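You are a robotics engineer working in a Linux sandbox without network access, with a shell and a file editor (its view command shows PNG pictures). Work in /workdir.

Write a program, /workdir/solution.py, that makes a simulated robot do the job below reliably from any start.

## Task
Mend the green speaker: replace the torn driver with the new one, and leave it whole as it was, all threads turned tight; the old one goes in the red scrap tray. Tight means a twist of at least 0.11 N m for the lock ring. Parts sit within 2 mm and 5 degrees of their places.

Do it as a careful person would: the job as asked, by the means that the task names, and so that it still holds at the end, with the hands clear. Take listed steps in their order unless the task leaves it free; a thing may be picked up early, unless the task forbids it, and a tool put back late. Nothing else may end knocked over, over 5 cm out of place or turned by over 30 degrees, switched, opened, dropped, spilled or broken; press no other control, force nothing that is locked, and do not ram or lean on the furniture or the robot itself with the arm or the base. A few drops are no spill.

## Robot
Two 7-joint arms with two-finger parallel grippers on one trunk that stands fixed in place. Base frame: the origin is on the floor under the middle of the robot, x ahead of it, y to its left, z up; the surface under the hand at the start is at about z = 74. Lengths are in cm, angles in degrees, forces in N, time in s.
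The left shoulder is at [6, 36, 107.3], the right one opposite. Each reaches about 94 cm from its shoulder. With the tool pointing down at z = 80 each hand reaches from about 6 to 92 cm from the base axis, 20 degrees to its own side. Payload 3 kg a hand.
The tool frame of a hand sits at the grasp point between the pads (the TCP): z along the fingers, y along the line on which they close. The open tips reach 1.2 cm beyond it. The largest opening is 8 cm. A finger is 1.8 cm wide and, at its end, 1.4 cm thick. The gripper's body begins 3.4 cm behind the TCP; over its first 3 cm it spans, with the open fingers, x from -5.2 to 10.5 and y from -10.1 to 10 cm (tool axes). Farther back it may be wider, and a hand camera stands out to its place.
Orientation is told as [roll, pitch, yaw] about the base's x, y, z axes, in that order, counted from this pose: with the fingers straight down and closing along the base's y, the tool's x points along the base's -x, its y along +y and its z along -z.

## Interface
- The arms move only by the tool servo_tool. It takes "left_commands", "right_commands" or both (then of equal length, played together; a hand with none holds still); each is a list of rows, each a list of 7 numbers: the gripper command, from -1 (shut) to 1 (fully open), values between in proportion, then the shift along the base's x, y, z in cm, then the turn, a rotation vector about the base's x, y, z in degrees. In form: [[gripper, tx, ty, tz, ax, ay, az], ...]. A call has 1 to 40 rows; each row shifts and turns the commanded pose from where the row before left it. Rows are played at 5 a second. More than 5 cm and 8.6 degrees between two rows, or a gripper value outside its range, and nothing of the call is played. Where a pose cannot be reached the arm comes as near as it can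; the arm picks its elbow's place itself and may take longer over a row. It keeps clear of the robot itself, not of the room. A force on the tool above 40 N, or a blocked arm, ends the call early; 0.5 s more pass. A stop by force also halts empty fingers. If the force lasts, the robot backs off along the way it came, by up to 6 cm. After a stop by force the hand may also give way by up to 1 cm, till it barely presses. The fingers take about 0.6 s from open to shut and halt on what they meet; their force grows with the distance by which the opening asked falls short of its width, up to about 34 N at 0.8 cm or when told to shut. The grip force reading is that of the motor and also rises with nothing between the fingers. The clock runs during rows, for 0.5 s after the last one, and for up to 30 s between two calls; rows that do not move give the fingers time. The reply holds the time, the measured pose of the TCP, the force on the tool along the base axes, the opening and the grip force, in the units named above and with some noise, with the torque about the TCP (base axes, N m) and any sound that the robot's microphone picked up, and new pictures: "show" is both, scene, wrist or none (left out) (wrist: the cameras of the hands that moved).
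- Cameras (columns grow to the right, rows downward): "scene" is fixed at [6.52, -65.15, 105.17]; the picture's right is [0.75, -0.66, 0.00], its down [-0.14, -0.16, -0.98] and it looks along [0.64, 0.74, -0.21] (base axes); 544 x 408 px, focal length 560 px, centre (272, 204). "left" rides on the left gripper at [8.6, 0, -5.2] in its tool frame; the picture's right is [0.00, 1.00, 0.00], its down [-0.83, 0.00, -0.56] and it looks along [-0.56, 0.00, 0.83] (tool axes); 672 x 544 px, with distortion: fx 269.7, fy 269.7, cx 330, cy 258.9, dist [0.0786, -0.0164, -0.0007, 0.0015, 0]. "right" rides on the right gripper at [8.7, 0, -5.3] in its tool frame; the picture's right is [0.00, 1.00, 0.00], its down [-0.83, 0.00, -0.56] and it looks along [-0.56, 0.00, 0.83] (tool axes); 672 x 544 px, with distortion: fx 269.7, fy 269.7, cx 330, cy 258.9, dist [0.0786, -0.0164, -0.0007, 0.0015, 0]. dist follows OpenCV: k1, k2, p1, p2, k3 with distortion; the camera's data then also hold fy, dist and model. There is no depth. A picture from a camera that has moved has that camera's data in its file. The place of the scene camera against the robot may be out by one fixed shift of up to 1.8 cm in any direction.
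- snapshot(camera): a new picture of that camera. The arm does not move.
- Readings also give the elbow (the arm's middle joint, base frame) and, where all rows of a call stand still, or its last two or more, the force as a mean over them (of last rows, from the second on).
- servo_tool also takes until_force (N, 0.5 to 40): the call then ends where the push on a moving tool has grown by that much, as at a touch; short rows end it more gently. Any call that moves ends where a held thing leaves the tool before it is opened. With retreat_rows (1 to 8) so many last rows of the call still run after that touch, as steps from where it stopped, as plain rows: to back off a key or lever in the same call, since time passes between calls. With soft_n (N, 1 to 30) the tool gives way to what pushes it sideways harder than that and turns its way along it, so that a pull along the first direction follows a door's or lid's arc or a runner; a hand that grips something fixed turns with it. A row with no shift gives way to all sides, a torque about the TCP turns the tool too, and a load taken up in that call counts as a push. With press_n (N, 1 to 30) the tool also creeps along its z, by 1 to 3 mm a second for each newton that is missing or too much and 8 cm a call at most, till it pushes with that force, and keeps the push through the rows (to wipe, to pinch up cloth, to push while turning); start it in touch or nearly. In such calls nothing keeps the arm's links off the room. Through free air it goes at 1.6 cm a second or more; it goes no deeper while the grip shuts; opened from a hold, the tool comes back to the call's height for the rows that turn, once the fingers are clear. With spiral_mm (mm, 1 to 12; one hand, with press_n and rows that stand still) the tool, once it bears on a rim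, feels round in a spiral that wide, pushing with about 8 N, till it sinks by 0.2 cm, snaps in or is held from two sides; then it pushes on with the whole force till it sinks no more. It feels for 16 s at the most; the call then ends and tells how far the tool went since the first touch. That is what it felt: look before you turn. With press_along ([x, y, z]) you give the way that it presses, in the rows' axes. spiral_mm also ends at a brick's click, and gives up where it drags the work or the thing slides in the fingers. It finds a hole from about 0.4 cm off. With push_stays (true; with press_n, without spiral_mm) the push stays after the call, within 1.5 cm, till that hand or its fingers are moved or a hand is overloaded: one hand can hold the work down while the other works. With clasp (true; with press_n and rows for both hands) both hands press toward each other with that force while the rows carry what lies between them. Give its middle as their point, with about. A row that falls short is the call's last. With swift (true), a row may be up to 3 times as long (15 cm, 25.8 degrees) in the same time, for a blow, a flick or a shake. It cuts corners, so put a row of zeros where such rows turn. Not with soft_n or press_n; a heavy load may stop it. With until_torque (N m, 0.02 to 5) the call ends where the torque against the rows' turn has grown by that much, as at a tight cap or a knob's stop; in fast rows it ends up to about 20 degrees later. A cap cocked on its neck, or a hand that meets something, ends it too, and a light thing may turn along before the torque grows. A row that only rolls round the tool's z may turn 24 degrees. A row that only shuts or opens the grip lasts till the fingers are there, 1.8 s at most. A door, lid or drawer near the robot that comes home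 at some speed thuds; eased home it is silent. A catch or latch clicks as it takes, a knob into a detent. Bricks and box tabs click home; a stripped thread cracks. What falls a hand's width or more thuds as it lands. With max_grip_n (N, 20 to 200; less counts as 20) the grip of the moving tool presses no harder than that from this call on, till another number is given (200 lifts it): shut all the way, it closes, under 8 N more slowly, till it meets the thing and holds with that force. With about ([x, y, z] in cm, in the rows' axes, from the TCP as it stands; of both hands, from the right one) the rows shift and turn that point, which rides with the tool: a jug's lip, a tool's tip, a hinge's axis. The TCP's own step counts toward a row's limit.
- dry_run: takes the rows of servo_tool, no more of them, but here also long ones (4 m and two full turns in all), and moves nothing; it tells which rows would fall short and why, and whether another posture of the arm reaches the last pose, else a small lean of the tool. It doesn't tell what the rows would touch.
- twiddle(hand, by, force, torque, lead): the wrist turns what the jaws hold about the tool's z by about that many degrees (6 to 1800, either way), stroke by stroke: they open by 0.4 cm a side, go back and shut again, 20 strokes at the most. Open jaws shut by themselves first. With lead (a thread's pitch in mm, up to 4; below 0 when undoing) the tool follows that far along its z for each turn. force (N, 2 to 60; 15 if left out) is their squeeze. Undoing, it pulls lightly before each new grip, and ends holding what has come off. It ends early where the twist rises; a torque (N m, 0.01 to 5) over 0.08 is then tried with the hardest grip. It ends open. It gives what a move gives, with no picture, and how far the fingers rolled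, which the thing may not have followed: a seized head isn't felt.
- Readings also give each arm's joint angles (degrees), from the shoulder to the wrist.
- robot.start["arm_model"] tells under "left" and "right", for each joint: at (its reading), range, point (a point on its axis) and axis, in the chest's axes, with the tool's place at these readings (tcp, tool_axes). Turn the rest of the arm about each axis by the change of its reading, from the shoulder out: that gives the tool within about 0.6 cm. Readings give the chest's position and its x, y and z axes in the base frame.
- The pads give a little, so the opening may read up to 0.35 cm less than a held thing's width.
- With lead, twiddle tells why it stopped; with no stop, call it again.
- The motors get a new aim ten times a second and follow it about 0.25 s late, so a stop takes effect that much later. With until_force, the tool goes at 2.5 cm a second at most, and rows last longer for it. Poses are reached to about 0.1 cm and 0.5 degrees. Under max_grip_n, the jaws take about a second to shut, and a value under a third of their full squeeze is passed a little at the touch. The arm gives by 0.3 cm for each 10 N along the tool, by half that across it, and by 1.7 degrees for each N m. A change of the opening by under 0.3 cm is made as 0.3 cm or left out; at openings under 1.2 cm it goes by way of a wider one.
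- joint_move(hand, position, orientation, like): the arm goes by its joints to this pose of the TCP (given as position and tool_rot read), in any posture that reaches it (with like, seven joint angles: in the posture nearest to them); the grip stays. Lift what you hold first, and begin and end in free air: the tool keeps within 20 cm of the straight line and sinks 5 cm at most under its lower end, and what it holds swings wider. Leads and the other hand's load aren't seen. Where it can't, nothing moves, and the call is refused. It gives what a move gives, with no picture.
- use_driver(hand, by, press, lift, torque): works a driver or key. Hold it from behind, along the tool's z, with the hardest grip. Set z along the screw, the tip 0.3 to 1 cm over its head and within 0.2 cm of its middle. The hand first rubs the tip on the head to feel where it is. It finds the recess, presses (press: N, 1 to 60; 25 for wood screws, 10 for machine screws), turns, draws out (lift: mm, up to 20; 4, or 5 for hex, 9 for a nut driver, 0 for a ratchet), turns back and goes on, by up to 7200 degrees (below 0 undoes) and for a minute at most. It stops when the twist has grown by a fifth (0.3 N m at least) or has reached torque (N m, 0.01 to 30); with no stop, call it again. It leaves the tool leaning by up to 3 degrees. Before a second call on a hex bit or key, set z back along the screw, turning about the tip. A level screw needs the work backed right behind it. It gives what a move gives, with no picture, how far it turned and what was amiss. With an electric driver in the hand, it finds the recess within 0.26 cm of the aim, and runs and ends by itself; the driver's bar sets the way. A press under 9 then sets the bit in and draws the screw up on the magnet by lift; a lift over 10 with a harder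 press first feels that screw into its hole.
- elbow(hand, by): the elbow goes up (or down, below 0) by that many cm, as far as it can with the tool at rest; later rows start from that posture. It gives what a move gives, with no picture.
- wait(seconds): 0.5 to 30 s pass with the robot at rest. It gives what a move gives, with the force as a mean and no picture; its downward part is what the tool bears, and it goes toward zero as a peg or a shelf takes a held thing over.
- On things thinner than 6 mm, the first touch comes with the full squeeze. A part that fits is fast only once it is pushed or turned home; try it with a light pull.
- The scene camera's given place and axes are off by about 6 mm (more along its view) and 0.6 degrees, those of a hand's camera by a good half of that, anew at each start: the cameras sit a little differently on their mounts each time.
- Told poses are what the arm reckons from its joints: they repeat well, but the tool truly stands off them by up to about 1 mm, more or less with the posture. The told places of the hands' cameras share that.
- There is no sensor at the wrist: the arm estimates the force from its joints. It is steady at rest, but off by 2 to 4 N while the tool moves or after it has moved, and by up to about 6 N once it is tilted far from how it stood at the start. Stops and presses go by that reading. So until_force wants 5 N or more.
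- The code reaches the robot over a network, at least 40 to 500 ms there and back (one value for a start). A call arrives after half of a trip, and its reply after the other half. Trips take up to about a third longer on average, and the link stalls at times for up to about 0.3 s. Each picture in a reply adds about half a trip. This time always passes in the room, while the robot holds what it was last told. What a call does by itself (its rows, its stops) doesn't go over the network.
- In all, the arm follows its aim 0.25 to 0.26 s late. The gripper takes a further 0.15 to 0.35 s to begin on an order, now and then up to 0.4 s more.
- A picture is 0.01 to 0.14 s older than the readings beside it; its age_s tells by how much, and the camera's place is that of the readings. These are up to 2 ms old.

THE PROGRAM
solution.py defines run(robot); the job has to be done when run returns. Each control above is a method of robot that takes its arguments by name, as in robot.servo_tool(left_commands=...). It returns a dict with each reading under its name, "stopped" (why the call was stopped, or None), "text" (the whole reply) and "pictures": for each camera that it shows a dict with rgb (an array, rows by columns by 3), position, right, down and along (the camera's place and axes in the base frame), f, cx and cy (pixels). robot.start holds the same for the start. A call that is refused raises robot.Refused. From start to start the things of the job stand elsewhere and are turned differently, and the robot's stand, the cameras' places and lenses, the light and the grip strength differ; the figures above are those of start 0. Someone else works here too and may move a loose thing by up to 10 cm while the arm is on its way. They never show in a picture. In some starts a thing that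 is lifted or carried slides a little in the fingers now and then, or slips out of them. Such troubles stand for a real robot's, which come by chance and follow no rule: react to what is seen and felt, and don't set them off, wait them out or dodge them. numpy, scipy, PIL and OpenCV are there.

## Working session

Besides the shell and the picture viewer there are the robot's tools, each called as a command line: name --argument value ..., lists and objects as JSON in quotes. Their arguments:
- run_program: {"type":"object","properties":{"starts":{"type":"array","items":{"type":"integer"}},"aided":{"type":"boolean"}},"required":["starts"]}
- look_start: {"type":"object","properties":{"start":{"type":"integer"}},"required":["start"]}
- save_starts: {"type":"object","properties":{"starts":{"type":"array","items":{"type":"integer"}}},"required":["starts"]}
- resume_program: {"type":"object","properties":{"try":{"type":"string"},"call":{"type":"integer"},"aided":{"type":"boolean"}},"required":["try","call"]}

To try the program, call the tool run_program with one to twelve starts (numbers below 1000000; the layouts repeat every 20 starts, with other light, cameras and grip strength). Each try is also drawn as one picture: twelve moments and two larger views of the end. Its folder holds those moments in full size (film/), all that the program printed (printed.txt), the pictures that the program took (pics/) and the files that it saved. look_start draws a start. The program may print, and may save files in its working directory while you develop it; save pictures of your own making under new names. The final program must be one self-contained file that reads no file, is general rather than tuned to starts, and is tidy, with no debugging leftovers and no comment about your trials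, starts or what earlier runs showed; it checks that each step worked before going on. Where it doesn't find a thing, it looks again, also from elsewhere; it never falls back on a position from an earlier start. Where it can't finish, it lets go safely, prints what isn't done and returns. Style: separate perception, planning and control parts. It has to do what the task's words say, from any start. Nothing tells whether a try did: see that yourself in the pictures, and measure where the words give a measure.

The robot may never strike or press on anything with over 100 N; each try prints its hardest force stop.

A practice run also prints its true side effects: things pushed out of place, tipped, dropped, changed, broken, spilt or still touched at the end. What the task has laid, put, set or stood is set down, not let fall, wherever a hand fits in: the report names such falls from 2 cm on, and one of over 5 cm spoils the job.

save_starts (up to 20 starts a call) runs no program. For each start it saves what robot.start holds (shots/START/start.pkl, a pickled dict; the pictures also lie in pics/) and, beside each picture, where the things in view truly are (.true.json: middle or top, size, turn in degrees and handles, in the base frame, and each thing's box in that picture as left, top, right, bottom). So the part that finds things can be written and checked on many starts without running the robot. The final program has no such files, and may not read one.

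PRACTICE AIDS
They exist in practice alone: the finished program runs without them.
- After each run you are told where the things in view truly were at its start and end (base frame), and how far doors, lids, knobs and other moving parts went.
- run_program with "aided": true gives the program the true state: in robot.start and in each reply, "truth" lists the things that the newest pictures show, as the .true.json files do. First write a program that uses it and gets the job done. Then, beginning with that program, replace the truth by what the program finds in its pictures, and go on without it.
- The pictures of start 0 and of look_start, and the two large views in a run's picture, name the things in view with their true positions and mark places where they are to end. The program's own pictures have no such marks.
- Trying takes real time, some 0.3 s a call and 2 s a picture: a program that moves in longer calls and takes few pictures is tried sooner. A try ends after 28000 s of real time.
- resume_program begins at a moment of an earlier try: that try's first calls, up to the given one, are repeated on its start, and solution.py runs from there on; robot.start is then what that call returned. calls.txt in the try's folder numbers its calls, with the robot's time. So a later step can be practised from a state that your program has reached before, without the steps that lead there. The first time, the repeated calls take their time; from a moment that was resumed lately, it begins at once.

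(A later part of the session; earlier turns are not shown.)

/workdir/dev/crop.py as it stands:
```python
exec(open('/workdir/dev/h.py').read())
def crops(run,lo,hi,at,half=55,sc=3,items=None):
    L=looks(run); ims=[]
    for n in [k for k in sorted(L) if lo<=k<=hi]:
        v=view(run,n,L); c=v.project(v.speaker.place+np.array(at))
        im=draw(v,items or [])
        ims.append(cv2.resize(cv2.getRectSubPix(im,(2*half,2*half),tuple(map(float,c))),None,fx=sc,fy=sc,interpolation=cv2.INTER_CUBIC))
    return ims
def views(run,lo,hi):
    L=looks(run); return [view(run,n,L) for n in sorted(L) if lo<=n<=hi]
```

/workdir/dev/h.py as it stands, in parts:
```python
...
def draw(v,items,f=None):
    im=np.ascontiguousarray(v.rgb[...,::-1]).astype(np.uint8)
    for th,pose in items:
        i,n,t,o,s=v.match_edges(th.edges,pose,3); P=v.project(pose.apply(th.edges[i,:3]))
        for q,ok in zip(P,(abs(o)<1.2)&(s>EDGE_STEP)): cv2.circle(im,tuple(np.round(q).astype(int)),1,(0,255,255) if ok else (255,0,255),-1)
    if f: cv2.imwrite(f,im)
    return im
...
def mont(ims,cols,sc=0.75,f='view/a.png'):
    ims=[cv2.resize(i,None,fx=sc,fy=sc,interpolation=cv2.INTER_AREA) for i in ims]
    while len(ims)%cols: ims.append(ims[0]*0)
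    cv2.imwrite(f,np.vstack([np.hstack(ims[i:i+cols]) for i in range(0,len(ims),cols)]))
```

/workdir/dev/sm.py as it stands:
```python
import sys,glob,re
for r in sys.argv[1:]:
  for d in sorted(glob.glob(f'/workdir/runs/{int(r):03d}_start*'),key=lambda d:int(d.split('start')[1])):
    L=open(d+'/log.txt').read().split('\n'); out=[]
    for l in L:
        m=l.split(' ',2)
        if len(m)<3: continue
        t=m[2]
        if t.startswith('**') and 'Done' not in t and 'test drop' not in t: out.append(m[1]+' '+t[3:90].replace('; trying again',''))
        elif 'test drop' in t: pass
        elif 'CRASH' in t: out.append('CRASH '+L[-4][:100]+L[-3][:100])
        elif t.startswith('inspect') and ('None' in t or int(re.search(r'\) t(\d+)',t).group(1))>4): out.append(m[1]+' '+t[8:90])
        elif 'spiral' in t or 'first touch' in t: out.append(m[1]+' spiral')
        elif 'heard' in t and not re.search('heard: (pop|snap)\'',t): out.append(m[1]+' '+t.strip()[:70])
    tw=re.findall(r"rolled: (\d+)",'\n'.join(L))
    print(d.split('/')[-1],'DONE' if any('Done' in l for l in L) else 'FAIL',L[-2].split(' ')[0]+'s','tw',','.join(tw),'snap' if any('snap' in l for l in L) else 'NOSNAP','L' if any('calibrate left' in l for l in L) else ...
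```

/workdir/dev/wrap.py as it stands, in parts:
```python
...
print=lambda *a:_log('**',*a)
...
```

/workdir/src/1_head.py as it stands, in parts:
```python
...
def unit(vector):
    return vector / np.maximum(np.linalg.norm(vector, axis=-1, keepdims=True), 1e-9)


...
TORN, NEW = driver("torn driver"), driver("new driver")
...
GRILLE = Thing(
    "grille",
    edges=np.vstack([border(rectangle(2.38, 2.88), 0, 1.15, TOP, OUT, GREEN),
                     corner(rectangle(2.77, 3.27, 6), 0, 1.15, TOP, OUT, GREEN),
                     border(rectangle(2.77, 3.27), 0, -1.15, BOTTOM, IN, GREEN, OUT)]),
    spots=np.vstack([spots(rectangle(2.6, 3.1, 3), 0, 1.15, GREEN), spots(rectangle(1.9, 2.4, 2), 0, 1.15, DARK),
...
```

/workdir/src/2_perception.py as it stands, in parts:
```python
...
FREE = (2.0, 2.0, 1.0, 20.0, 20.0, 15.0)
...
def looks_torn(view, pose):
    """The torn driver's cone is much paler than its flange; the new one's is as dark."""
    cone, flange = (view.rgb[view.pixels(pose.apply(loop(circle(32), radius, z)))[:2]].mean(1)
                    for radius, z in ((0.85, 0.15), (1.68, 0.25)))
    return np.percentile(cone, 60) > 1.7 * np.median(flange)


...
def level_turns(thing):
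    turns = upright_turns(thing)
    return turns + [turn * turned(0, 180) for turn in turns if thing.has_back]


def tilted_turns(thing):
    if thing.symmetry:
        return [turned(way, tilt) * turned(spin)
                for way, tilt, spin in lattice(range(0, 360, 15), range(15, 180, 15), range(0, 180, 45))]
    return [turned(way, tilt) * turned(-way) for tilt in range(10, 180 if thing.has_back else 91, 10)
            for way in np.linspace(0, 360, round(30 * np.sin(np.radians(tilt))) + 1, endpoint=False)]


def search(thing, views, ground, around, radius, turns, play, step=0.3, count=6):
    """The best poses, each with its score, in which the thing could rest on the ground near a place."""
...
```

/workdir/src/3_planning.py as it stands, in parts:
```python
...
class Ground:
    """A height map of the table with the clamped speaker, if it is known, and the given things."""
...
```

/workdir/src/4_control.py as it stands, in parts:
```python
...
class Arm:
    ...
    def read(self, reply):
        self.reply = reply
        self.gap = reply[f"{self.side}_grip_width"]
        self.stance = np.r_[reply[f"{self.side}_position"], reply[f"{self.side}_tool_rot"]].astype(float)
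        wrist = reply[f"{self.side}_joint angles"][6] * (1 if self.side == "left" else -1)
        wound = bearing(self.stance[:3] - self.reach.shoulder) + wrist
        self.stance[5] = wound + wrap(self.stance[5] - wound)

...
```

```bash
cd /workdir; python3 dev/sm.py 42; cut -c1-230 runs/042_start200/log.txt
```

```text
042_start200 DONE 666s tw 848 snap L #178 gasket: stopped in row 6 (right hand): the held thing left the tool; the commanded pose; #258 grille: stopped in row 4 (right hand): the held thing left the tool; the commanded pose
042_start212 DONE 651s tw 771 snap  #178 gasket: stopped in row 9 (right hand): the held thing left the tool; the commanded pose; #186 gasket (-0.02,0.29,5.38) t5 y-4 s0.95; #196 gasket (0.07,0.29,5.33) t5 y-8 s1.00; #206 gasket (0.10,0.31,5.34) t5 y-8 s0.98; #219 gasket: stopped in row 5 (right hand): the held thing left the tool; the commanded pose; #256 lock ring: stopped in row 5 (right hand): the held thing left the tool; the commanded p; #311 grille: stopped in row 8 (right hand): the held thing left the tool; the commanded pose
30 #16 calibrate right (64.40,-7.93,79.03) y-0.3 mount (-0.32,0.05,-0.45,0.34,-0.08,-0.41)
36 #20 inspect grille (0.02,0.02,4.90) t0 y-0 s1.00
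56 #30   grasp grille right (0.03,-0.01,5.34)(-0,0,-0) gap 6.58 hold (-0.02,0.00,-0.44)
59 #31    ~ servo_t ['heard: pop'] (-2,1,-2)
70 #36   touch -0.05 F(-2,1,1) 
73 #38   let go (-9.92,-0.08,1.52)(-0,0,-0)
75 #41 inspect grille (-9.95,-0.07,1.15) t0 y-1 s1.00
82 #45 inspect lock ring (-0.01,0.00,4.90) t0 y-4 s0.64
97 #52   grasp lock ring right (0.01,-0.01,5.95)(0,0,-0) gap 4.54 hold (-0.01,0.00,-1.05)
149 #53    ~ twiddle ['fingers rolled: -790.0', 'strokes: 5', 'stopped: it has come off its thread and is still held'] (0,-1,1)
149 #53   twiddle (0.13,-0.01,7.01)(0,0,250) gap 4.55
171 #61   touch +0.14 F(-1,-1,0) 
174 #63   let go (-8.99,11.01,1.99)(-0,-0,-0)
177 #66 inspect lock ring (-9.03,11.02,0.80) t0 y-5 s0.99
184 #70 inspect gasket (-0.00,-0.00,5.17) t1 y3 s0.92
203 #80   touch +0.10 F(0,1,-1) 
205 #81   grasp gasket right (0.01,1.67,6.45)(0,0,-0) gap 0.45 hold (0.01,-1.68,-1.27)
208 #83   load (-0.13,0.03,6.52) t2 y3 hold (-0.13,-1.49,-1.20) s0.97
221 #89   let go (-7.83,-8.60,1.60)(0,1,-0)
226 #93 inspect gasket (-7.93,-10.14,0.20) t0 y-6 s0.94
234 #98 inspect torn driver (-0.04,0.03,4.68) t2 y-0 s0.86
261 #111 calibrate left (64.55,-7.99,74.18) y-0.2 mount (-0.00,0.29,0.45,-0.22,0.60,-0.04)
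271 #115   grasp torn driver left (0.02,-0.06,5.72)(0,0,-0) gap 3.65 hold (-0.01,0.00,-1.03)
287 #123   touch -0.04 F(-0,-1,1) 
290 #125   let go (8.32,16.98,3.53)(0,0,-0)
293 #128 inspect torn driver (8.51,16.97,2.53) t0 y0 s0.76
312 #137 inspect scrap tray (8.16,16.94,1.63) t0 y180 s1.00
328 #142 inspect new driver (-7.83,-15.80,2.13) t0 y1 s0.91
342 #151   grasp new driver right (-7.81,-15.74,3.12)(0,0,0) gap 3.65 hold (-0.01,-0.00,-0.99)
347 #154   load (0.02,-0.02,7.50) t0 y-1 hold (0.02,0.01,-1.04) s0.88
356 #156   touch -0.19 F(-2,0,-0) 
356 #156   inserted (0.06,0.02,5.71)(0,-0,-1)
358 #158   let go (0.03,-0.01,5.69)(0,0,-1)
365 #163 inspect new driver (0.03,0.02,4.71) t1 y-0 s0.89
371 #166 inspect gasket (-7.92,-10.14,0.20) t0 y4 s0.93
386 #175   touch -0.20 F(1,2,2) 
389 #177   grasp gasket right (-7.96,-8.48,1.27)(-0,-0,-0) gap 0.46 hold (0.03,-1.65,-1.07)
391 #178    ~ servo_t ['stopped in row 6 (right hand): the held thing left the tool; the commanded pose is now the measured one'] (-0,-2,-1)
391 #178 ** gasket: stopped in row 6 (right hand): the held thing left the tool; the commanded pose is now the measured one; trying again
398 #183 inspect gasket (-8.03,-10.08,0.20) t0 y3 s0.92
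408 #189 inspect new driver (0.02,0.01,4.71) t1 y-0 s0.90
413 #192 inspect gasket (-8.02,-10.08,0.20) t0 y5 s0.94
428 #201   touch -0.18 F(-0,-2,2) NONE
431 #203   grasp gasket right (-8.00,-8.46,1.18)(0,-0,-0) gap 0.46 hold (-0.05,-1.61,-0.98)
436 #206   load (0.02,-0.01,6.42) t0 y10 hold (-0.07,-1.59,-0.98) s0.96
441 #208   touch +0.11 F(0,1,2) 
441 #208   inserted (0.14,1.58,6.40)(0,0,-0)
443 #210   let go (0.08,1.58,6.38)(0,0,-0)
450 #214   touch -0.00 F(-1,-2,1) 
461 #221 inspect gasket (0.02,-0.01,5.20) t0 y-5 s0.93
468 #225 inspect lock ring (-9.01,11.01,0.80) t0 y6 s0.99
482 #234   grasp lock ring right (-8.92,11.09,1.80)(-0,-0,-0) gap 4.54 hold (-0.09,-0.00,-1.00)
488 #238   load (-0.00,0.10,6.83) t1 y-0 hold (-0.04,0.03,-1.06) s0.99
494 #241   touch -0.16 F(0,-1,2) 
494 #241   inserted (0.04,-0.01,6.30)(0,-0,0)
568 #242    ~ twiddle ['fingers rolled: 848.0', 'strokes: 8', 'stopped: the twist at the wrist rose to the torque asked for'] (-0,1,1)
568 #242   twiddle (0.06,0.04,5.67)(0,-0,106) gap 6.92
570 #244   let go (0.07,-0.02,5.67)(0,-0,106)
581 #250 inspect lock ring (0.00,-0.01,4.81) t0 y-3 s0.71
587 #253 inspect grille (-9.95,-0.05,1.15) t0 y-1 s1.00
595 #257   grasp grille right (-9.96,-0.08,1.59)(0,0,-1) gap 6.61 hold (-0.03,0.00,-0.44)
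596 #258    ~ servo_t ['stopped in row 4 (right hand): the held thing left the tool; the commanded pose is now the measured one'] (-1,1,-2)
596 #258 ** grille: stopped in row 4 (right hand): the held thing left the tool; the commanded pose is now the measured one; trying again
603 #263 inspect grille (-9.99,1.18,1.15) t0 y-1 s1.00
610 #267 inspect lock ring (-0.01,-0.01,4.83) t0 y4 s0.70
616 #270 inspect grille (-10.00,1.16,1.15) t0 y-1 s1.00
626 #276   grasp grille right (-10.01,1.17,1.59)(-0,0,-1) gap 6.61 hold (0.03,0.00,-0.44)
631 #279   load (0.03,0.07,7.72) t0 y-1 hold (0.04,0.03,-0.53) s1.00
644 #285   touch -0.06 F(-3,-1,-1) 
644 #285   inserted (-0.02,-0.02,5.52)(-0,-0,-0)
648 #286    ~ servo_t ['heard: snap'] (-5,-1,1)
650 #288   let go (0.01,-0.09,5.49)(-0,-0,-0)
658 #294 inspect grille (-0.01,0.01,4.92) t0 y-0 s1.00
658 #294 ** Done: the speaker is whole with its new driver, and the torn one is in the scrap tray.
666 #296 cpu 18
```

View /workdir/runs/042_start200/film.png

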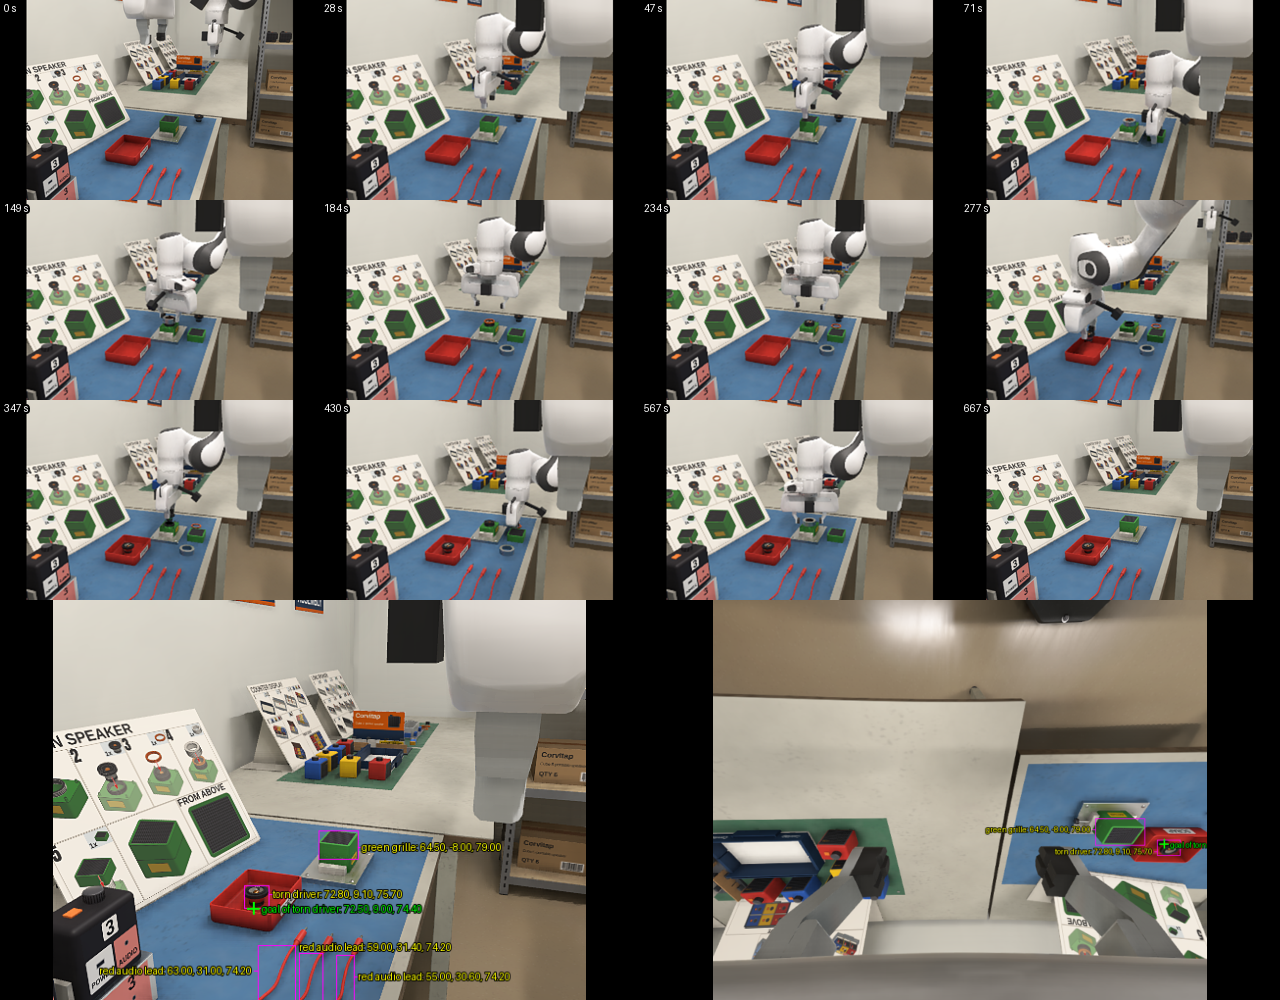

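```bash
cd /workdir; sed -n '/#16[0-9] inspect new/,$p' runs/042_start212/log.txt | grep -v '\*\* .*held thing' | cut -c1-130
```

```text
311 #165 inspect new driver (-0.05,-0.01,4.71) t2 y-0 s0.96
316 #168 inspect gasket (-7.83,-13.07,0.20) t0 y-2 s0.96
325 #174   touch -0.19 F(2,-0,3) 
328 #176   grasp gasket right (-7.90,-11.37,1.25)(-0,0,-0) gap 0.45 hold (0.03,-1.70,-1.05)
332 #178    ~ servo_t ['stopped in row 9 (right hand): the held thing left the tool; the commanded pose is now the measured one'] 
343 #186 inspect gasket (-0.02,0.29,5.38) t5 y-4 s0.95
352 #190   touch +0.19 F(0,2,2) 
359 #196 inspect gasket (0.07,0.29,5.33) t5 y-8 s1.00
369 #200   touch +0.19 F(-0,2,4) 
376 #206 inspect gasket (0.10,0.31,5.34) t5 y-8 s0.98
393 #217   touch -0.08 F(-2,1,4) 
394 #218   grasp gasket right (-0.03,1.64,6.42)(-0,0,-0) gap 0.45 hold (0.04,-1.64,-1.08)
396 #219    ~ servo_t ['stopped in row 5 (right hand): the held thing left the tool; the commanded pose is now the measured one'] 
405 #226 inspect gasket (0.04,0.14,5.29) t0 y-2 s0.94
416 #231   touch +0.04 F(-3,1,10) NONE
423 #237 inspect gasket (0.06,0.15,5.24) t0 y2 s0.94
432 #241   touch +0.01 F(-4,0,9) NONE
439 #247 inspect gasket (0.06,0.12,5.26) t0 y0 s0.94
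444 #250 inspect lock ring (-8.93,10.01,0.80) t0 y4 s1.00
451 #255   grasp lock ring right (-8.93,10.00,1.81)(-0,0,-0) gap 4.51 hold (-0.01,0.00,-1.01)
452 #256    ~ servo_t ['stopped in row 5 (right hand): the held thing left the tool; the commanded pose is now the measured one'] 
459 #262 inspect lock ring (-8.88,10.06,0.80) t0 y-4 s1.00
467 #268 inspect gasket (0.03,0.14,5.27) t1 y0 s0.92
471 #271 inspect lock ring (-8.86,10.05,0.80) t0 y-3 s1.00
482 #280   grasp lock ring right (-8.84,10.01,1.70)(-0,0,-0) gap 4.5 hold (-0.03,0.00,-0.90)
488 #284   load (0.03,-0.02,6.86) t0 y-2 hold (0.01,0.00,-0.91) s1.00
497 #291   touch -0.09 F(-1,2,4) 
497 #291   inserted (0.03,-0.00,6.22)(-0,0,-0)
561 #292    ~ twiddle ['fingers rolled: 771.0', 'strokes: 7', 'stopped: the twist at the wrist rose to the torque asked for'] (-0,
561 #292   twiddle (-0.04,-0.00,5.77)(0,1,-40) gap 6.83
563 #294   let go (-0.06,-0.03,5.72)(0,1,-40)
570 #299 inspect lock ring (0.01,-0.02,4.86) t0 y1 s0.69
575 #303 inspect grille (-9.97,-1.92,1.15) t0 y-1 s1.00
585 #310   grasp grille right (-9.97,-1.94,1.66)(0,0,-1) gap 6.59 hold (-0.02,0.00,-0.51)
587 #311    ~ servo_t ['stopped in row 8 (right hand): the held thing left the tool; the commanded pose is now the measured one'] 
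596 #318 inspect grille (-10.10,-2.04,1.15) t0 y-2 s1.00
604 #324 inspect lock ring (-0.01,0.01,4.86) t1 y0 s0.69
609 #327 inspect grille (-10.13,-2.02,1.15) t0 y-2 s1.00
617 #333   grasp grille right (-10.14,-2.01,1.62)(0,0,-2) gap 6.59 hold (-0.00,-0.00,-0.47)
621 #336   load (0.01,0.01,7.80) t0 y-0 hold (0.01,-0.00,-0.45) s0.88
632 #342   touch +0.05 F(-2,0,4) 
632 #342   inserted (0.02,0.05,5.55)(0,0,0)
635 #343    ~ servo_t ['heard: snap'] (-1,2,6)
638 #345   let go (-0.01,0.04,5.38)(0,0,0)
643 #350 inspect grille (-0.01,-0.01,4.95) t0 y0 s1.00
643 #350 ** Done: the speaker is whole with its new driver, and the torn one is in the scrap tray.
651 #353 cpu 22
```

run_program --starts '[201,202,203,204,205,206,207,208,209,210]'

```text
start 201: the program ran to its end; ended at 480 s after 235 calls; force stops 0; side effects: none; picture: runs/043_start201/film.png
truly, at the start (base frame, cm): new driver middle [57.2, -11.6, 75.3], turned 22.0 degrees; green grille middle [54.5, 2.0, 79.0], turned -90.0 degrees; scrap top [62.5, 19.0, 74.4], turned -90.0 degrees; red scrap tray middle [62.5, 19.0, 75.5], turned -90.0 degrees; red plug middle [53.0, 25.6, 74.5], turned -180.0 degrees; red plug middle [49.0, 26.0, 74.5], turned -180.0 degrees; red audio lead middle [53.0, 41.0, 74.2]; red plug middle [45.0, 25.2, 74.5], turned -180.0 degrees; red audio lead middle [49.0, 41.4, 74.2]; leaflet middle [89.0, 9.1, 87.3], turned -83.0 degrees
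truly, at the end (base frame, cm): new driver middle [54.5, 2.0, 77.9], turned 21.0 degrees; green grille middle [54.5, 2.0, 79.0], turned -90.0 degrees; torn driver middle [62.5, 16.9, 75.7], turned -41.0 degrees; scrap top [62.5, 19.0, 74.4], turned -90.0 degrees; red audio lead middle [49.0, 41.4, 74.2]; red plug middle [49.0, 56.8, 74.5], turned 0.0 degrees; slim white plug middle [47.0, 61.4, 74.4], turned -180.0 degrees; red audio lead middle [53.0, 41.0, 74.2]; red plug middle [53.0, 56.4, 74.5], turned 0.0 degrees; slim white plug middle [51.0, 61.8, 74.4], turned -180.0 degrees; red plug middle [45.0, 25.2, 74.5], turned -180.0 degrees; small red speaker middle [61.0, -63.5, 77.3], turned -94.0 degrees; red plug middle [49.0, 26.0, 74.5], turned -180.0 degrees; red plug middle [53.0, 25.6, 74.5], turned -180.0 degrees

start 202: the program ran to its end; ended at 505 s after 231 calls; force stops 0; side effects: none; picture: runs/043_start202/film.png
truly, at the start (base frame, cm): new driver middle [58.5, -14.8, 75.3], turned -70.0 degrees; green grille middle [64.5, 2.0, 79.0], turned -90.0 degrees; scrap top [72.5, 19.0, 74.4], turned -90.0 degrees; red plug middle [63.0, 25.6, 74.5], turned -180.0 degrees; red plug middle [59.0, 26.0, 74.5], turned -180.0 degrees; red plug middle [55.0, 25.2, 74.5], turned -180.0 degrees; red scrap tray middle [72.5, 19.0, 75.5], turned -90.0 degrees; red audio lead middle [63.0, 41.0, 74.2]; red audio lead middle [59.0, 41.4, 74.2]; red audio lead middle [55.0, 40.6, 74.2]
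truly, at the end (base frame, cm): new driver middle [60.7, -11.6, 75.5], turned -56.0 degrees; orange gasket middle [55.6, 9.9, 74.2], turned -95.0 degrees; lock ring middle [55.4, -8.0, 74.8], turned 89.0 degrees; green grille middle [54.5, 2.1, 75.1], turned -90.0 degrees; torn driver middle [72.8, 19.0, 75.7], turned -97.0 degrees; scrap top [72.5, 19.0, 74.4], turned -90.0 degrees; red audio lead middle [55.0, 40.6, 74.2]; red audio lead middle [59.0, 41.4, 74.2]; red audio lead middle [63.0, 41.0, 74.2]; red plug middle [63.0, 56.4, 74.5], turned 0.0 degrees; slim white plug middle [61.0, 61.8, 74.4], turned -180.0 degrees; red plug middle [55.0, 25.2, 74.5], turned -180.0 degrees; red plug middle [59.0, 26.0, 74.5], turned -180.0 degrees

start 203: the program ran to its end; ended at 538 s after 254 calls; force stops 0; side effects: none; picture: runs/043_start203/film.png
truly, at the start (base frame, cm): new driver middle [78.6, -18.4, 75.3], turned -180.0 degrees; green grille middle [69.5, -8.0, 79.0], turned -90.0 degrees; scrap top [77.5, 9.0, 74.4], turned -90.0 degrees; red plug middle [68.0, 15.6, 74.5], turned -180.0 degrees; red plug middle [64.0, 16.0, 74.5], turned -180.0 degrees; red plug middle [60.0, 15.2, 74.5], turned -180.0 degrees; red audio lead middle [68.0, 31.0, 74.2]; red scrap tray middle [77.5, 9.0, 75.5], turned -90.0 degrees; red audio lead middle [64.0, 31.4, 74.2]; red audio lead middle [60.0, 30.6, 74.2]; red plug middle [68.0, 46.4, 74.5], turned 0.0 degrees; red plug middle [60.0, 46.0, 74.5], turned 0.0 degrees; red plug middle [64.0, 46.8, 74.5], turned 0.0 degrees; leaflet middle [100.3, 1.3, 87.3], turned -94.0 degrees; slim white plug middle [62.0, 51.4, 74.4], turned -180.0 degrees; slim white plug middle [66.0, 51.8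, 74.4], turned -180.0 degrees
truly, at the end (base frame, cm): orange gasket middle [69.5, -8.0, 79.2], turned -98.0 degrees; green grille middle [69.5, -8.0, 79.0], turned -90.0 degrees; torn driver middle [77.4, 9.0, 75.7], turned -92.0 degrees; scrap top [77.5, 9.0, 74.4], turned -90.0 degrees; slim white plug middle [58.0, 52.0, 74.4], turned -180.0 degrees; red plug middle [60.0, 46.0, 74.5], turned 0.0 degrees; slim white plug middle [62.0, 51.4, 74.4], turned -180.0 degrees; red plug middle [64.0, 46.8, 74.5], turned 0.0 degrees; slim white plug middle [66.0, 51.8, 74.4], turned -180.0 degrees; red audio lead middle [60.0, 30.6, 74.2]; red plug middle [68.0, 46.4, 74.5], turned 0.0 degrees; red audio lead middle [64.0, 31.4, 74.2]

start 204: the program ran to its end; ended at 567 s after 237 calls; force stops 0; side effects: none; picture: runs/043_start204/film.png
truly, at the start (base frame, cm): new driver middle [56.0, -30.1, 75.3], turned 36.0 degrees; green grille middle [54.5, -13.0, 79.0], turned -90.0 degrees; scrap top [62.5, 4.0, 74.4], turned -90.0 degrees; red plug middle [53.0, 10.6, 74.5], turned -180.0 degrees; red plug middle [49.0, 11.0, 74.5], turned -180.0 degrees; red scrap tray middle [62.5, 4.0, 75.5], turned -90.0 degrees; red plug middle [45.0, 10.2, 74.5], turned -180.0 degrees; red audio lead middle [53.0, 26.0, 74.2]; red audio lead middle [49.0, 26.4, 74.2]; red audio lead middle [45.0, 25.6, 74.2]; red plug middle [53.0, 41.4, 74.5], turned 0.0 degrees; leaflet middle [87.3, -10.0, 87.3], turned -95.0 degrees; red plug middle [49.0, 41.8, 74.5], turned 0.0 degrees; red plug middle [45.0, 41.0, 74.5], turned 0.0 degrees
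truly, at the end (base frame, cm): new driver middle [54.5, -13.0, 77.9], turned -73.0 degrees; green grille middle [54.5, -13.0, 79.0], turned -90.0 degrees; torn driver middle [61.7, 4.2, 75.7], turned -92.0 degrees; scrap top [62.5, 4.0, 74.4], turned -90.0 degrees; red plug middle [45.0, 41.0, 74.5], turned 0.0 degrees; red plug middle [49.0, 41.8, 74.5], turned 0.0 degrees; red plug middle [53.0, 41.4, 74.5], turned 0.0 degrees; red audio lead middle [45.0, 25.6, 74.2]; red audio lead middle [49.0, 26.4, 74.2]; red audio lead middle [53.0, 26.0, 74.2]

start 205: the program ran to its end; ended at 515 s after 248 calls; force stops 0; side effects: none; picture: runs/043_start205/film.png
truly, at the start (base frame, cm): new driver middle [61.1, -24.0, 75.3], turned 161.0 degrees; green grille middle [59.5, -8.0, 79.0], turned -90.0 degrees; scrap top [67.5, 9.0, 74.4], turned -90.0 degrees; red plug middle [58.0, 15.6, 74.5], turned -180.0 degrees; red plug middle [54.0, 16.0, 74.5], turned -180.0 degrees; red plug middle [50.0, 15.2, 74.5], turned -180.0 degrees; red scrap tray middle [67.5, 9.0, 75.5], turned -90.0 degrees; red audio lead middle [58.0, 31.0, 74.2]; red audio lead middle [54.0, 31.4, 74.2]; red audio lead middle [50.0, 30.6, 74.2]; red plug middle [58.0, 46.4, 74.5], turned 0.0 degrees; red plug middle [50.0, 46.0, 74.5], turned 0.0 degrees; red plug middle [54.0, 46.8, 74.5], turned 0.0 degrees; leaflet middle [93.9, -0.3, 87.3], turned -98.0 degrees
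truly, at the end (base frame, cm): new driver middle [59.5, -7.9, 77.9], turned 161.0 degrees; green grille middle [59.5, -8.0, 79.0], turned -90.0 degrees; torn driver middle [67.5, 9.0, 75.7], turned -94.0 degrees; scrap top [67.5, 9.0, 74.4], turned -90.0 degrees; slim white plug middle [48.0, 52.0, 74.4], turned -180.0 degrees; red plug middle [50.0, 46.0, 74.5], turned 0.0 degrees; slim white plug middle [52.0, 51.4, 74.4], turned -180.0 degrees; red plug middle [54.0, 46.8, 74.5], turned 0.0 degrees; slim white plug middle [56.0, 51.8, 74.4], turned -180.0 degrees; red plug middle [58.0, 46.4, 74.5], turned 0.0 degrees; red audio lead middle [50.0, 30.6, 74.2]; red audio lead middle [54.0, 31.4, 74.2]; red audio lead middle [58.0, 31.0, 74.2]

start 206: the program ran to its end; ended at 546 s after 245 calls; force stops 0; side effects: none; picture: runs/043_start206/film.png
truly, at the start (base frame, cm): new driver middle [63.4, -9.2, 75.3], turned 41.0 degrees; green grille middle [59.5, 7.0, 79.0], turned -90.0 degrees; scrap top [67.5, 24.0, 74.4], turned -90.0 degrees; red plug middle [50.0, 30.2, 74.5], turned -180.0 degrees; red plug middle [54.0, 31.0, 74.5], turned -180.0 degrees; red plug middle [58.0, 30.6, 74.5], turned -180.0 degrees; red audio lead middle [50.0, 45.6, 74.2]; red audio lead middle [54.0, 46.4, 74.2]; red audio lead middle [58.0, 46.0, 74.2]; red scrap tray middle [67.5, 24.0, 75.5], turned -90.0 degrees; small red speaker middle [66.0, -58.5, 77.3], turned -94.0 degrees; small blue speaker middle [84.5, -53.5, 77.3], turned -93.0 degrees; small yellow speaker middle [75.2, -58.5, 77.3], turned -87.0 degrees
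truly, at the end (base frame, cm): orange gasket middle [59.5, 7.0, 79.2], turned -82.0 degrees; green grille middle [59.5, 7.0, 79.0], turned -90.0 degrees; torn driver middle [67.5, 23.9, 75.7], turned -85.0 degrees; scrap top [67.5, 24.0, 74.4], turned -90.0 degrees; red audio lead middle [50.0, 45.6, 74.2]; red audio lead middle [54.0, 46.4, 74.2]; red audio lead middle [58.0, 46.0, 74.2]; red plug middle [50.0, 30.2, 74.5], turned -180.0 degrees; red plug middle [54.0, 31.0, 74.5], turned -180.0 degrees; small red speaker middle [66.0, -58.5, 77.3], turned -94.0 degrees; slim white plug middle [56.0, 66.8, 74.4], turned -180.0 degrees; red plug middle [58.0, 30.6, 74.5], turned -180.0 degrees

start 207: the program ran to its end; ended at 770 s after 325 calls; force stops 0; side effects: none; picture: runs/043_start207/film.png
truly, at the start (base frame, cm): new driver middle [75.8, -0.1, 75.3], turned -116.0 degrees; green grille middle [64.5, -3.0, 79.0], turned -90.0 degrees; scrap top [72.5, 14.0, 74.4], turned -90.0 degrees; red plug middle [63.0, 20.6, 74.5], turned 180.0 degrees; red plug middle [59.0, 21.0, 74.5], turned 180.0 degrees; red plug middle [55.0, 20.2, 74.5], turned 180.0 degrees; red audio lead middle [63.0, 36.0, 74.2]; red audio lead middle [59.0, 36.4, 74.2]; red scrap tray middle [72.5, 14.0, 75.5], turned -90.0 degrees; red audio lead middle [55.0, 35.6, 74.2]; red plug middle [63.0, 51.4, 74.5], turned 0.0 degrees; red plug middle [59.0, 51.8, 74.5], turned 0.0 degrees; red plug middle [55.0, 51.0, 74.5], turned 0.0 degrees; slim white plug middle [61.0, 56.8, 74.4], turned 180.0 degrees; slim white plug middle [57.0, 56.4, 74.4], turned 180.0 degrees; slim white plug middle [53.0, 57.0, 74.4], turned 180.0 degrees
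truly, at the end (base frame, cm): new driver middle [64.4, -3.0, 77.9], turned 105.0 degrees; orange gasket middle [64.5, -3.0, 79.2], turned -107.0 degrees; green grille middle [64.5, -3.0, 79.0], turned -90.0 degrees; torn driver middle [72.7, 14.1, 75.7], turned -93.0 degrees; scrap top [72.5, 14.0, 74.4], turned -90.0 degrees; slim white plug middle [53.0, 57.0, 74.4], turned 180.0 degrees; slim white plug middle [57.0, 56.4, 74.4], turned 180.0 degrees; red audio lead middle [55.0, 35.6, 74.2]; red audio lead middle [59.0, 36.4, 74.2]; slim white plug middle [61.0, 56.8, 74.4], turned 180.0 degrees; red plug middle [63.0, 51.4, 74.5], turned 0.0 degrees; red audio lead middle [63.0, 36.0, 74.2]

start 208: the program ran to its end; ended at 901 s after 377 calls; force stops 0; side effects: none; picture: runs/043_start208/film.png
truly, at the start (base frame, cm): new driver middle [78.7, -11.8, 75.3], turned -67.0 degrees; green grille middle [69.5, -3.0, 79.0], turned -90.0 degrees; scrap top [77.5, 14.0, 74.4], turned -90.0 degrees; red plug middle [60.0, 20.2, 74.5], turned -180.0 degrees; red plug middle [64.0, 21.0, 74.5], turned -180.0 degrees; red plug middle [68.0, 20.6, 74.5], turned -180.0 degrees; red audio lead middle [60.0, 35.6, 74.2]; red audio lead middle [64.0, 36.4, 74.2]; red audio lead middle [68.0, 36.0, 74.2]; red scrap tray middle [77.5, 14.0, 75.5], turned -90.0 degrees
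truly, at the end (base frame, cm): lock ring middle [69.5, -3.0, 78.9], turned -10.0 degrees; green grille middle [69.5, -3.0, 79.0], turned -90.0 degrees; torn driver middle [77.9, 14.1, 75.7], turned -91.0 degrees; scrap top [77.5, 14.0, 74.4], turned -90.0 degrees; red audio lead middle [60.0, 35.6, 74.2]; red audio lead middle [64.0, 36.4, 74.2]

start 209: the program ran to its end; ended at 576 s after 241 calls; force stops 0; side effects: none; picture: runs/043_start209/film.png
truly, at the start (base frame, cm): new driver middle [61.1, -18.8, 75.3], turned 45.0 degrees; green grille middle [64.5, -8.0, 79.0], turned -90.0 degrees; scrap top [72.5, 9.0, 74.4], turned -90.0 degrees; red plug middle [59.0, 16.0, 74.5], turned 180.0 degrees; red plug middle [63.0, 15.6, 74.5], turned 180.0 degrees; red plug middle [55.0, 15.2, 74.5], turned 180.0 degrees; red audio lead middle [63.0, 31.0, 74.2]; red audio lead middle [59.0, 31.4, 74.2]; red audio lead middle [55.0, 30.6, 74.2]; red scrap tray middle [72.5, 9.0, 75.5], turned -90.0 degrees; red plug middle [63.0, 46.4, 74.5], turned 0.0 degrees; red plug middle [55.0, 46.0, 74.5], turned 0.0 degrees; red plug middle [59.0, 46.8, 74.5], turned 0.0 degrees
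truly, at the end (base frame, cm): new driver middle [64.5, -8.0, 77.9], turned 45.0 degrees; green grille middle [64.5, -8.0, 79.0], turned -90.0 degrees; torn driver middle [71.1, 7.0, 75.7], turned -124.0 degrees; scrap top [72.5, 9.0, 74.4], turned -90.0 degrees; slim white plug middle [53.0, 52.0, 74.4], turned 180.0 degrees; red plug middle [55.0, 46.0, 74.5], turned 0.0 degrees; slim white plug middle [57.0, 51.4, 74.4], turned 180.0 degrees; red plug middle [59.0, 46.8, 74.5], turned 0.0 degrees; slim white plug middle [61.0, 51.8, 74.4], turned 180.0 degrees; red plug middle [63.0, 46.4, 74.5], turned 0.0 degrees; red audio lead middle [55.0, 30.6, 74.2]; red audio lead middle [59.0, 31.4, 74.2]; red audio lead middle [63.0, 31.0, 74.2]

start 210: the program ran to its end; ended at 570 s after 293 calls; force stops 0; side effects: none; picture: runs/043_start210/film.png
truly, at the start (base frame, cm): new driver middle [55.8, -16.4, 75.3], turned 63.0 degrees; green grille middle [64.5, -3.0, 79.0], turned -90.0 degrees; scrap top [72.5, 14.0, 74.4], turned -90.0 degrees; red plug middle [63.0, 20.6, 74.5], turned -180.0 degrees; red plug middle [59.0, 21.0, 74.5], turned -180.0 degrees; red plug middle [55.0, 20.2, 74.5], turned -180.0 degrees; red scrap tray middle [72.5, 14.0, 75.5], turned -90.0 degrees; red audio lead middle [63.0, 36.0, 74.2]; red audio lead middle [59.0, 36.4, 74.2]; red audio lead middle [55.0, 35.6, 74.2]; leaflet middle [93.9, 1.6, 87.3], turned -100.0 degrees; red plug middle [63.0, 51.4, 74.5], turned 0.0 degrees; red plug middle [59.0, 51.8, 74.5], turned 0.0 degrees; red plug middle [55.0, 51.0, 74.5], turned 0.0 degrees
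truly, at the end (base frame, cm): lock ring middle [64.5, -3.0, 78.9], turned -26.0 degrees; green grille middle [64.5, -3.0, 79.0], turned -90.0 degrees; torn driver middle [72.5, 14.0, 75.7], turned -88.0 degrees; scrap top [72.5, 14.0, 74.4], turned -90.0 degrees; red audio lead middle [55.0, 35.6, 74.2]; red audio lead middle [59.0, 36.4, 74.2]; slim white plug middle [61.0, 56.8, 74.4], turned -180.0 degrees; red plug middle [63.0, 51.4, 74.5], turned 0.0 degrees; red audio lead middle [63.0, 36.0, 74.2]
```

```bash
cd /workdir; sed -i "s/out.append(m\[1\]+' '+t\[3:90\].replace('; trying again',''))/out.append(m[1]+' '+re.sub('stopped in row.*held thing.*','SLIP',t[3:110]).replace('; trying again',''))/" dev/sm.py; python3 dev/sm.py 43; tail -22 runs/043_start202/log.txt | cut -c1-200
```

```text
043_start201 DONE 480s tw 839 snap  
043_start202 FAIL 505s tw  snap L #88 gasket: SLIP; #176 new driver: SLIP; #189 new driver None; #201 new driver None; #217 new driver None; #226 new driver None; #228 Stopped: the new driver is not to be found. Not done: seat the new driver, put the gasket back, screw the l
043_start203 DONE 538s tw 831 snap L 
043_start204 DONE 567s tw 955 snap  
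043_start205 DONE 515s tw 848 snap  #194 lock ring: the lock ring was moved
043_start206 DONE 546s tw 829 snap L #210 spiral
043_start207 DONE 770s tw 831 snap L 
043_start208 DONE 901s tw 821 snap L #225 grille: SLIP; #241 grille None; #276 grille: the arm fell short of its goal; #295 grille: the arm fell short of its goal; #337 grille: SLIP
043_start209 DONE 576s tw 771 snap  
043_start210 DONE 570s tw 845 snap L #130 torn driver: the tray was moved; #254 spiral
239 #104   touch -0.02 F(1,-0,1) 
241 #105   grasp gasket right (0.00,1.70,6.43)(0,-0,0) gap 0.45 hold (-0.01,-1.70,-1.13)
245 #107   load (-0.16,0.09,6.79) t1 y2 hold (-0.20,-1.51,-0.93) s0.94
257 #113   let go (-8.75,9.42,1.33)(0,1,0)
262 #117 inspect gasket (-8.90,7.89,0.20) t0 y-46 s0.99
270 #123 inspect torn driver (-0.03,0.04,4.69) t2 y0 s0.90
300 #138 calibrate left (64.64,2.05,74.11) y0.1 mount (-0.24,0.13,0.75,0.06,-0.08,-0.20)
310 #142   grasp torn driver left (-0.03,0.04,5.65)(0,0,0) gap 3.74 hold (0.03,-0.00,-0.96)
324 #149   touch -0.03 F(-1,-1,1) 
327 #151   let go (8.28,17.08,3.44)(-0,0,0)
330 #154 inspect torn driver (8.53,17.05,2.53) t0 y0 s0.73
350 #164 inspect scrap tray (8.16,17.04,1.63) t0 y0 s1.00
366 #169 inspect new driver (-6.04,-16.77,2.13) t0 y2 s0.90
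375 #174   grasp new driver right (-6.08,-16.79,3.07)(0,0,-0) gap 3.65 hold (0.03,0.00,-0.94)
378 #176    ~ servo_t ['stopped in row 3 (right hand): the held thing left the tool; the commanded pose is now the measured one'] (0,-1,-0)
378 #176 ** new driver: stopped in row 3 (right hand): the held thing left the tool; the commanded pose is now the measured one; trying again
401 #189 inspect new driver None
429 #201 inspect new driver None
462 #217 inspect new driver None
486 #226 inspect new driver None
494 #228 ** Stopped: the new driver is not to be found. Not done: seat the new driver, put the gasket back, screw the lock ring tight, snap the grille on.
505 #231 cpu 39
```

```bash
cd /workdir; cat > dev/x1.py <<'EOF'
exec(open('/workdir/dev/crop.py').read())
run='043_start202'
V=views(run,177,189); print([v.l['n'] for v in V]); V=V[-3:]
v=V[0]; g=Ground(v.speaker.place,v.speaker,[(t,p) for t,p in v.poses.items() if t is not NEW]); print(v.poses[NEW].place-v.speaker.place)
r=search(NEW,V,g,v.poses[NEW].place,7,level_turns(NEW)+tilted_turns(NEW),FREE,count=10)
for s,p in r[:5]: print(round(s,2),p.place-v.speaker.place,round(p.tilt),[float(round(unit(w.origin-p.place)@p.axis,2)) for w in V],[bool(looks_torn(w,p)) for w in V])
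ims=crops(run,V[0].l['n'],189,(-3.8,-13.6,1.5),70,3,[(NEW,r[0][1])])
run='043_start208'
V=views(run,226,241)[-3:]
v=V[0]; g=Ground(v.speaker.place,v.speaker,[(t,p) for t,p in v.poses.items() if t is not GRILLE]);print(v.poses[GRILLE].place-v.speaker.place)
r=search(GRILLE,V,g,v.poses[GRILLE].place,7,level_turns(GRILLE)+tilted_turns(GRILLE),FREE,count=10)
for s,p in r[:3]: print(round(s,2),p.place-v.speaker.place,round(p.tilt))
ims+=[cv2.resize(draw(w,[(GRILLE,r[0][1])]),(420,420)) for w in V]
mont(ims,3,0.9)
EOF
python3 dev/x1.py; sed -n '/#22[0-9]/,$p' runs/043_start208/log.txt | grep -v '\*\* .*held thing' | cut -c1-130
```

```text
[182, 185, 189]
[ -4.32 -11.97   2.13]
0.23 [ -3.28 -12.99   2.01] 112 [0.08, 0.08, -0.54] [False, False, False]
0.22 [ -3.37 -13.54   1.53] 89 [-0.43, -0.32, 0.19] [True, False, False]
0.2 [ -3.76 -13.7    1.66] 79 [0.54, 0.49, -0.1] [True, True, False]
0.16 [ -3.75 -13.65   1.74] 101 [-0.36, -0.6, 0.28] [True, True, False]
0.15 [ -3.62 -14.2    1.34] 85 [0.31, -0.35, 0.72] [True, False, False]
[-4.9  15.    1.18]
558 #220 inspect grille (-10.05,-1.07,1.15) t0 y-0 s1.00
566 #224   grasp grille right (-10.02,-1.06,1.62)(-0,0,-0) gap 6.61 hold (-0.04,-0.00,-0.47)
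568 #225    ~ servo_t ['stopped in row 5 (right hand): the held thing left the tool; the commanded pose is now the measured one'] 
599 #241 inspect grille None
608 #246 inspect grille (-10.11,-1.10,1.15) t0 y-0 s1.00
615 #250 inspect lock ring (0.02,-0.01,4.82) t0 y-0 s0.72
621 #253 inspect grille (-10.08,-1.11,1.15) t0 y0 s1.00
645 #262   grasp grille left (-9.76,-0.99,1.62)(0,-0,0) gap 6.54 hold (-0.01,-0.00,-0.47)
649 #265   load (-0.14,-0.02,7.79) t0 y0 hold (-0.11,-0.02,-0.37) s0.98
664 #272   touch +0.57 F(-0,-1,-1) 
664 #272   inserted (0.12,0.00,5.99)(0,-0,0)
673 #274    ~ servo_t ['heard: snap'] (-8,16,27)
677 #276 ** grille: the arm fell short of its goal; trying again
699 #285 inspect grille (0.01,0.00,4.93) t0 y0 s1.00
720 #291   grasp grille left (0.00,0.09,5.42)(0,-0,0) gap 6.54 hold (-0.00,-0.00,-0.49)
731 #295 ** grille: the arm fell short of its goal; trying again
753 #304 inspect grille (0.02,-0.00,4.94) t0 y0 s1.00
772 #313   grasp grille right (0.05,0.01,5.36)(0,-0,91) gap 5.6 hold (-0.01,0.00,-0.42)
775 #314    ~ servo_t ['heard: pop'] (0,1,0)
789 #319   touch +0.00 F(0,2,1) 
792 #321   let go (-9.94,-0.96,1.54)(0,-0,-0)
795 #324 inspect grille (-10.07,-0.97,1.15) t0 y-90 s1.00
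802 #328 inspect lock ring (0.03,0.00,4.83) t0 y0 s0.72
808 #331 inspect grille (-10.02,-0.97,1.15) t0 y-90 s1.00
817 #336   grasp grille right (-10.05,-0.98,1.60)(-0,0,0) gap 5.6 hold (0.02,0.00,-0.45)
820 #337    ~ servo_t ['stopped in row 8 (right hand): the held thing left the tool; the commanded pose is now the measured one'] 
828 #342 inspect grille (-10.32,-0.87,1.15) t0 y-86 s1.00
836 #347 inspect lock ring (-0.00,-0.00,4.87) t0 y-4 s0.72
842 #350 inspect grille (-10.31,-0.84,1.15) t0 y-86 s1.00
853 #356   grasp grille right (-10.27,-0.85,1.59)(0,0,4) gap 5.6 hold (-0.01,-0.00,-0.44)
859 #359   load (0.02,0.04,7.73) t1 y0 hold (0.01,0.03,-0.45) s0.98
873 #365   touch +0.03 F(1,-0,1) 
873 #365   inserted (0.07,0.00,5.52)(-0,0,90)
878 #366    ~ servo_t ['heard: snap'] (1,-0,2)
880 #368   let go (0.05,0.04,5.35)(-0,0,90)
892 #375 inspect grille (0.02,0.00,4.94) t0 y-0 s1.00
892 #375 ** Done: the speaker is whole with its new driver, and the torn one is in the scrap tray.
901 #377 cpu 23Traceback (most recent call last):
  File "/workdir/dev/x1.py", line 13, in <module>
    ims+=[cv2.resize(draw(w,[(GRILLE,r[0][1])]),(420,420)) for w in V]
                                     ~^^^
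IndexError: list index out of range
```

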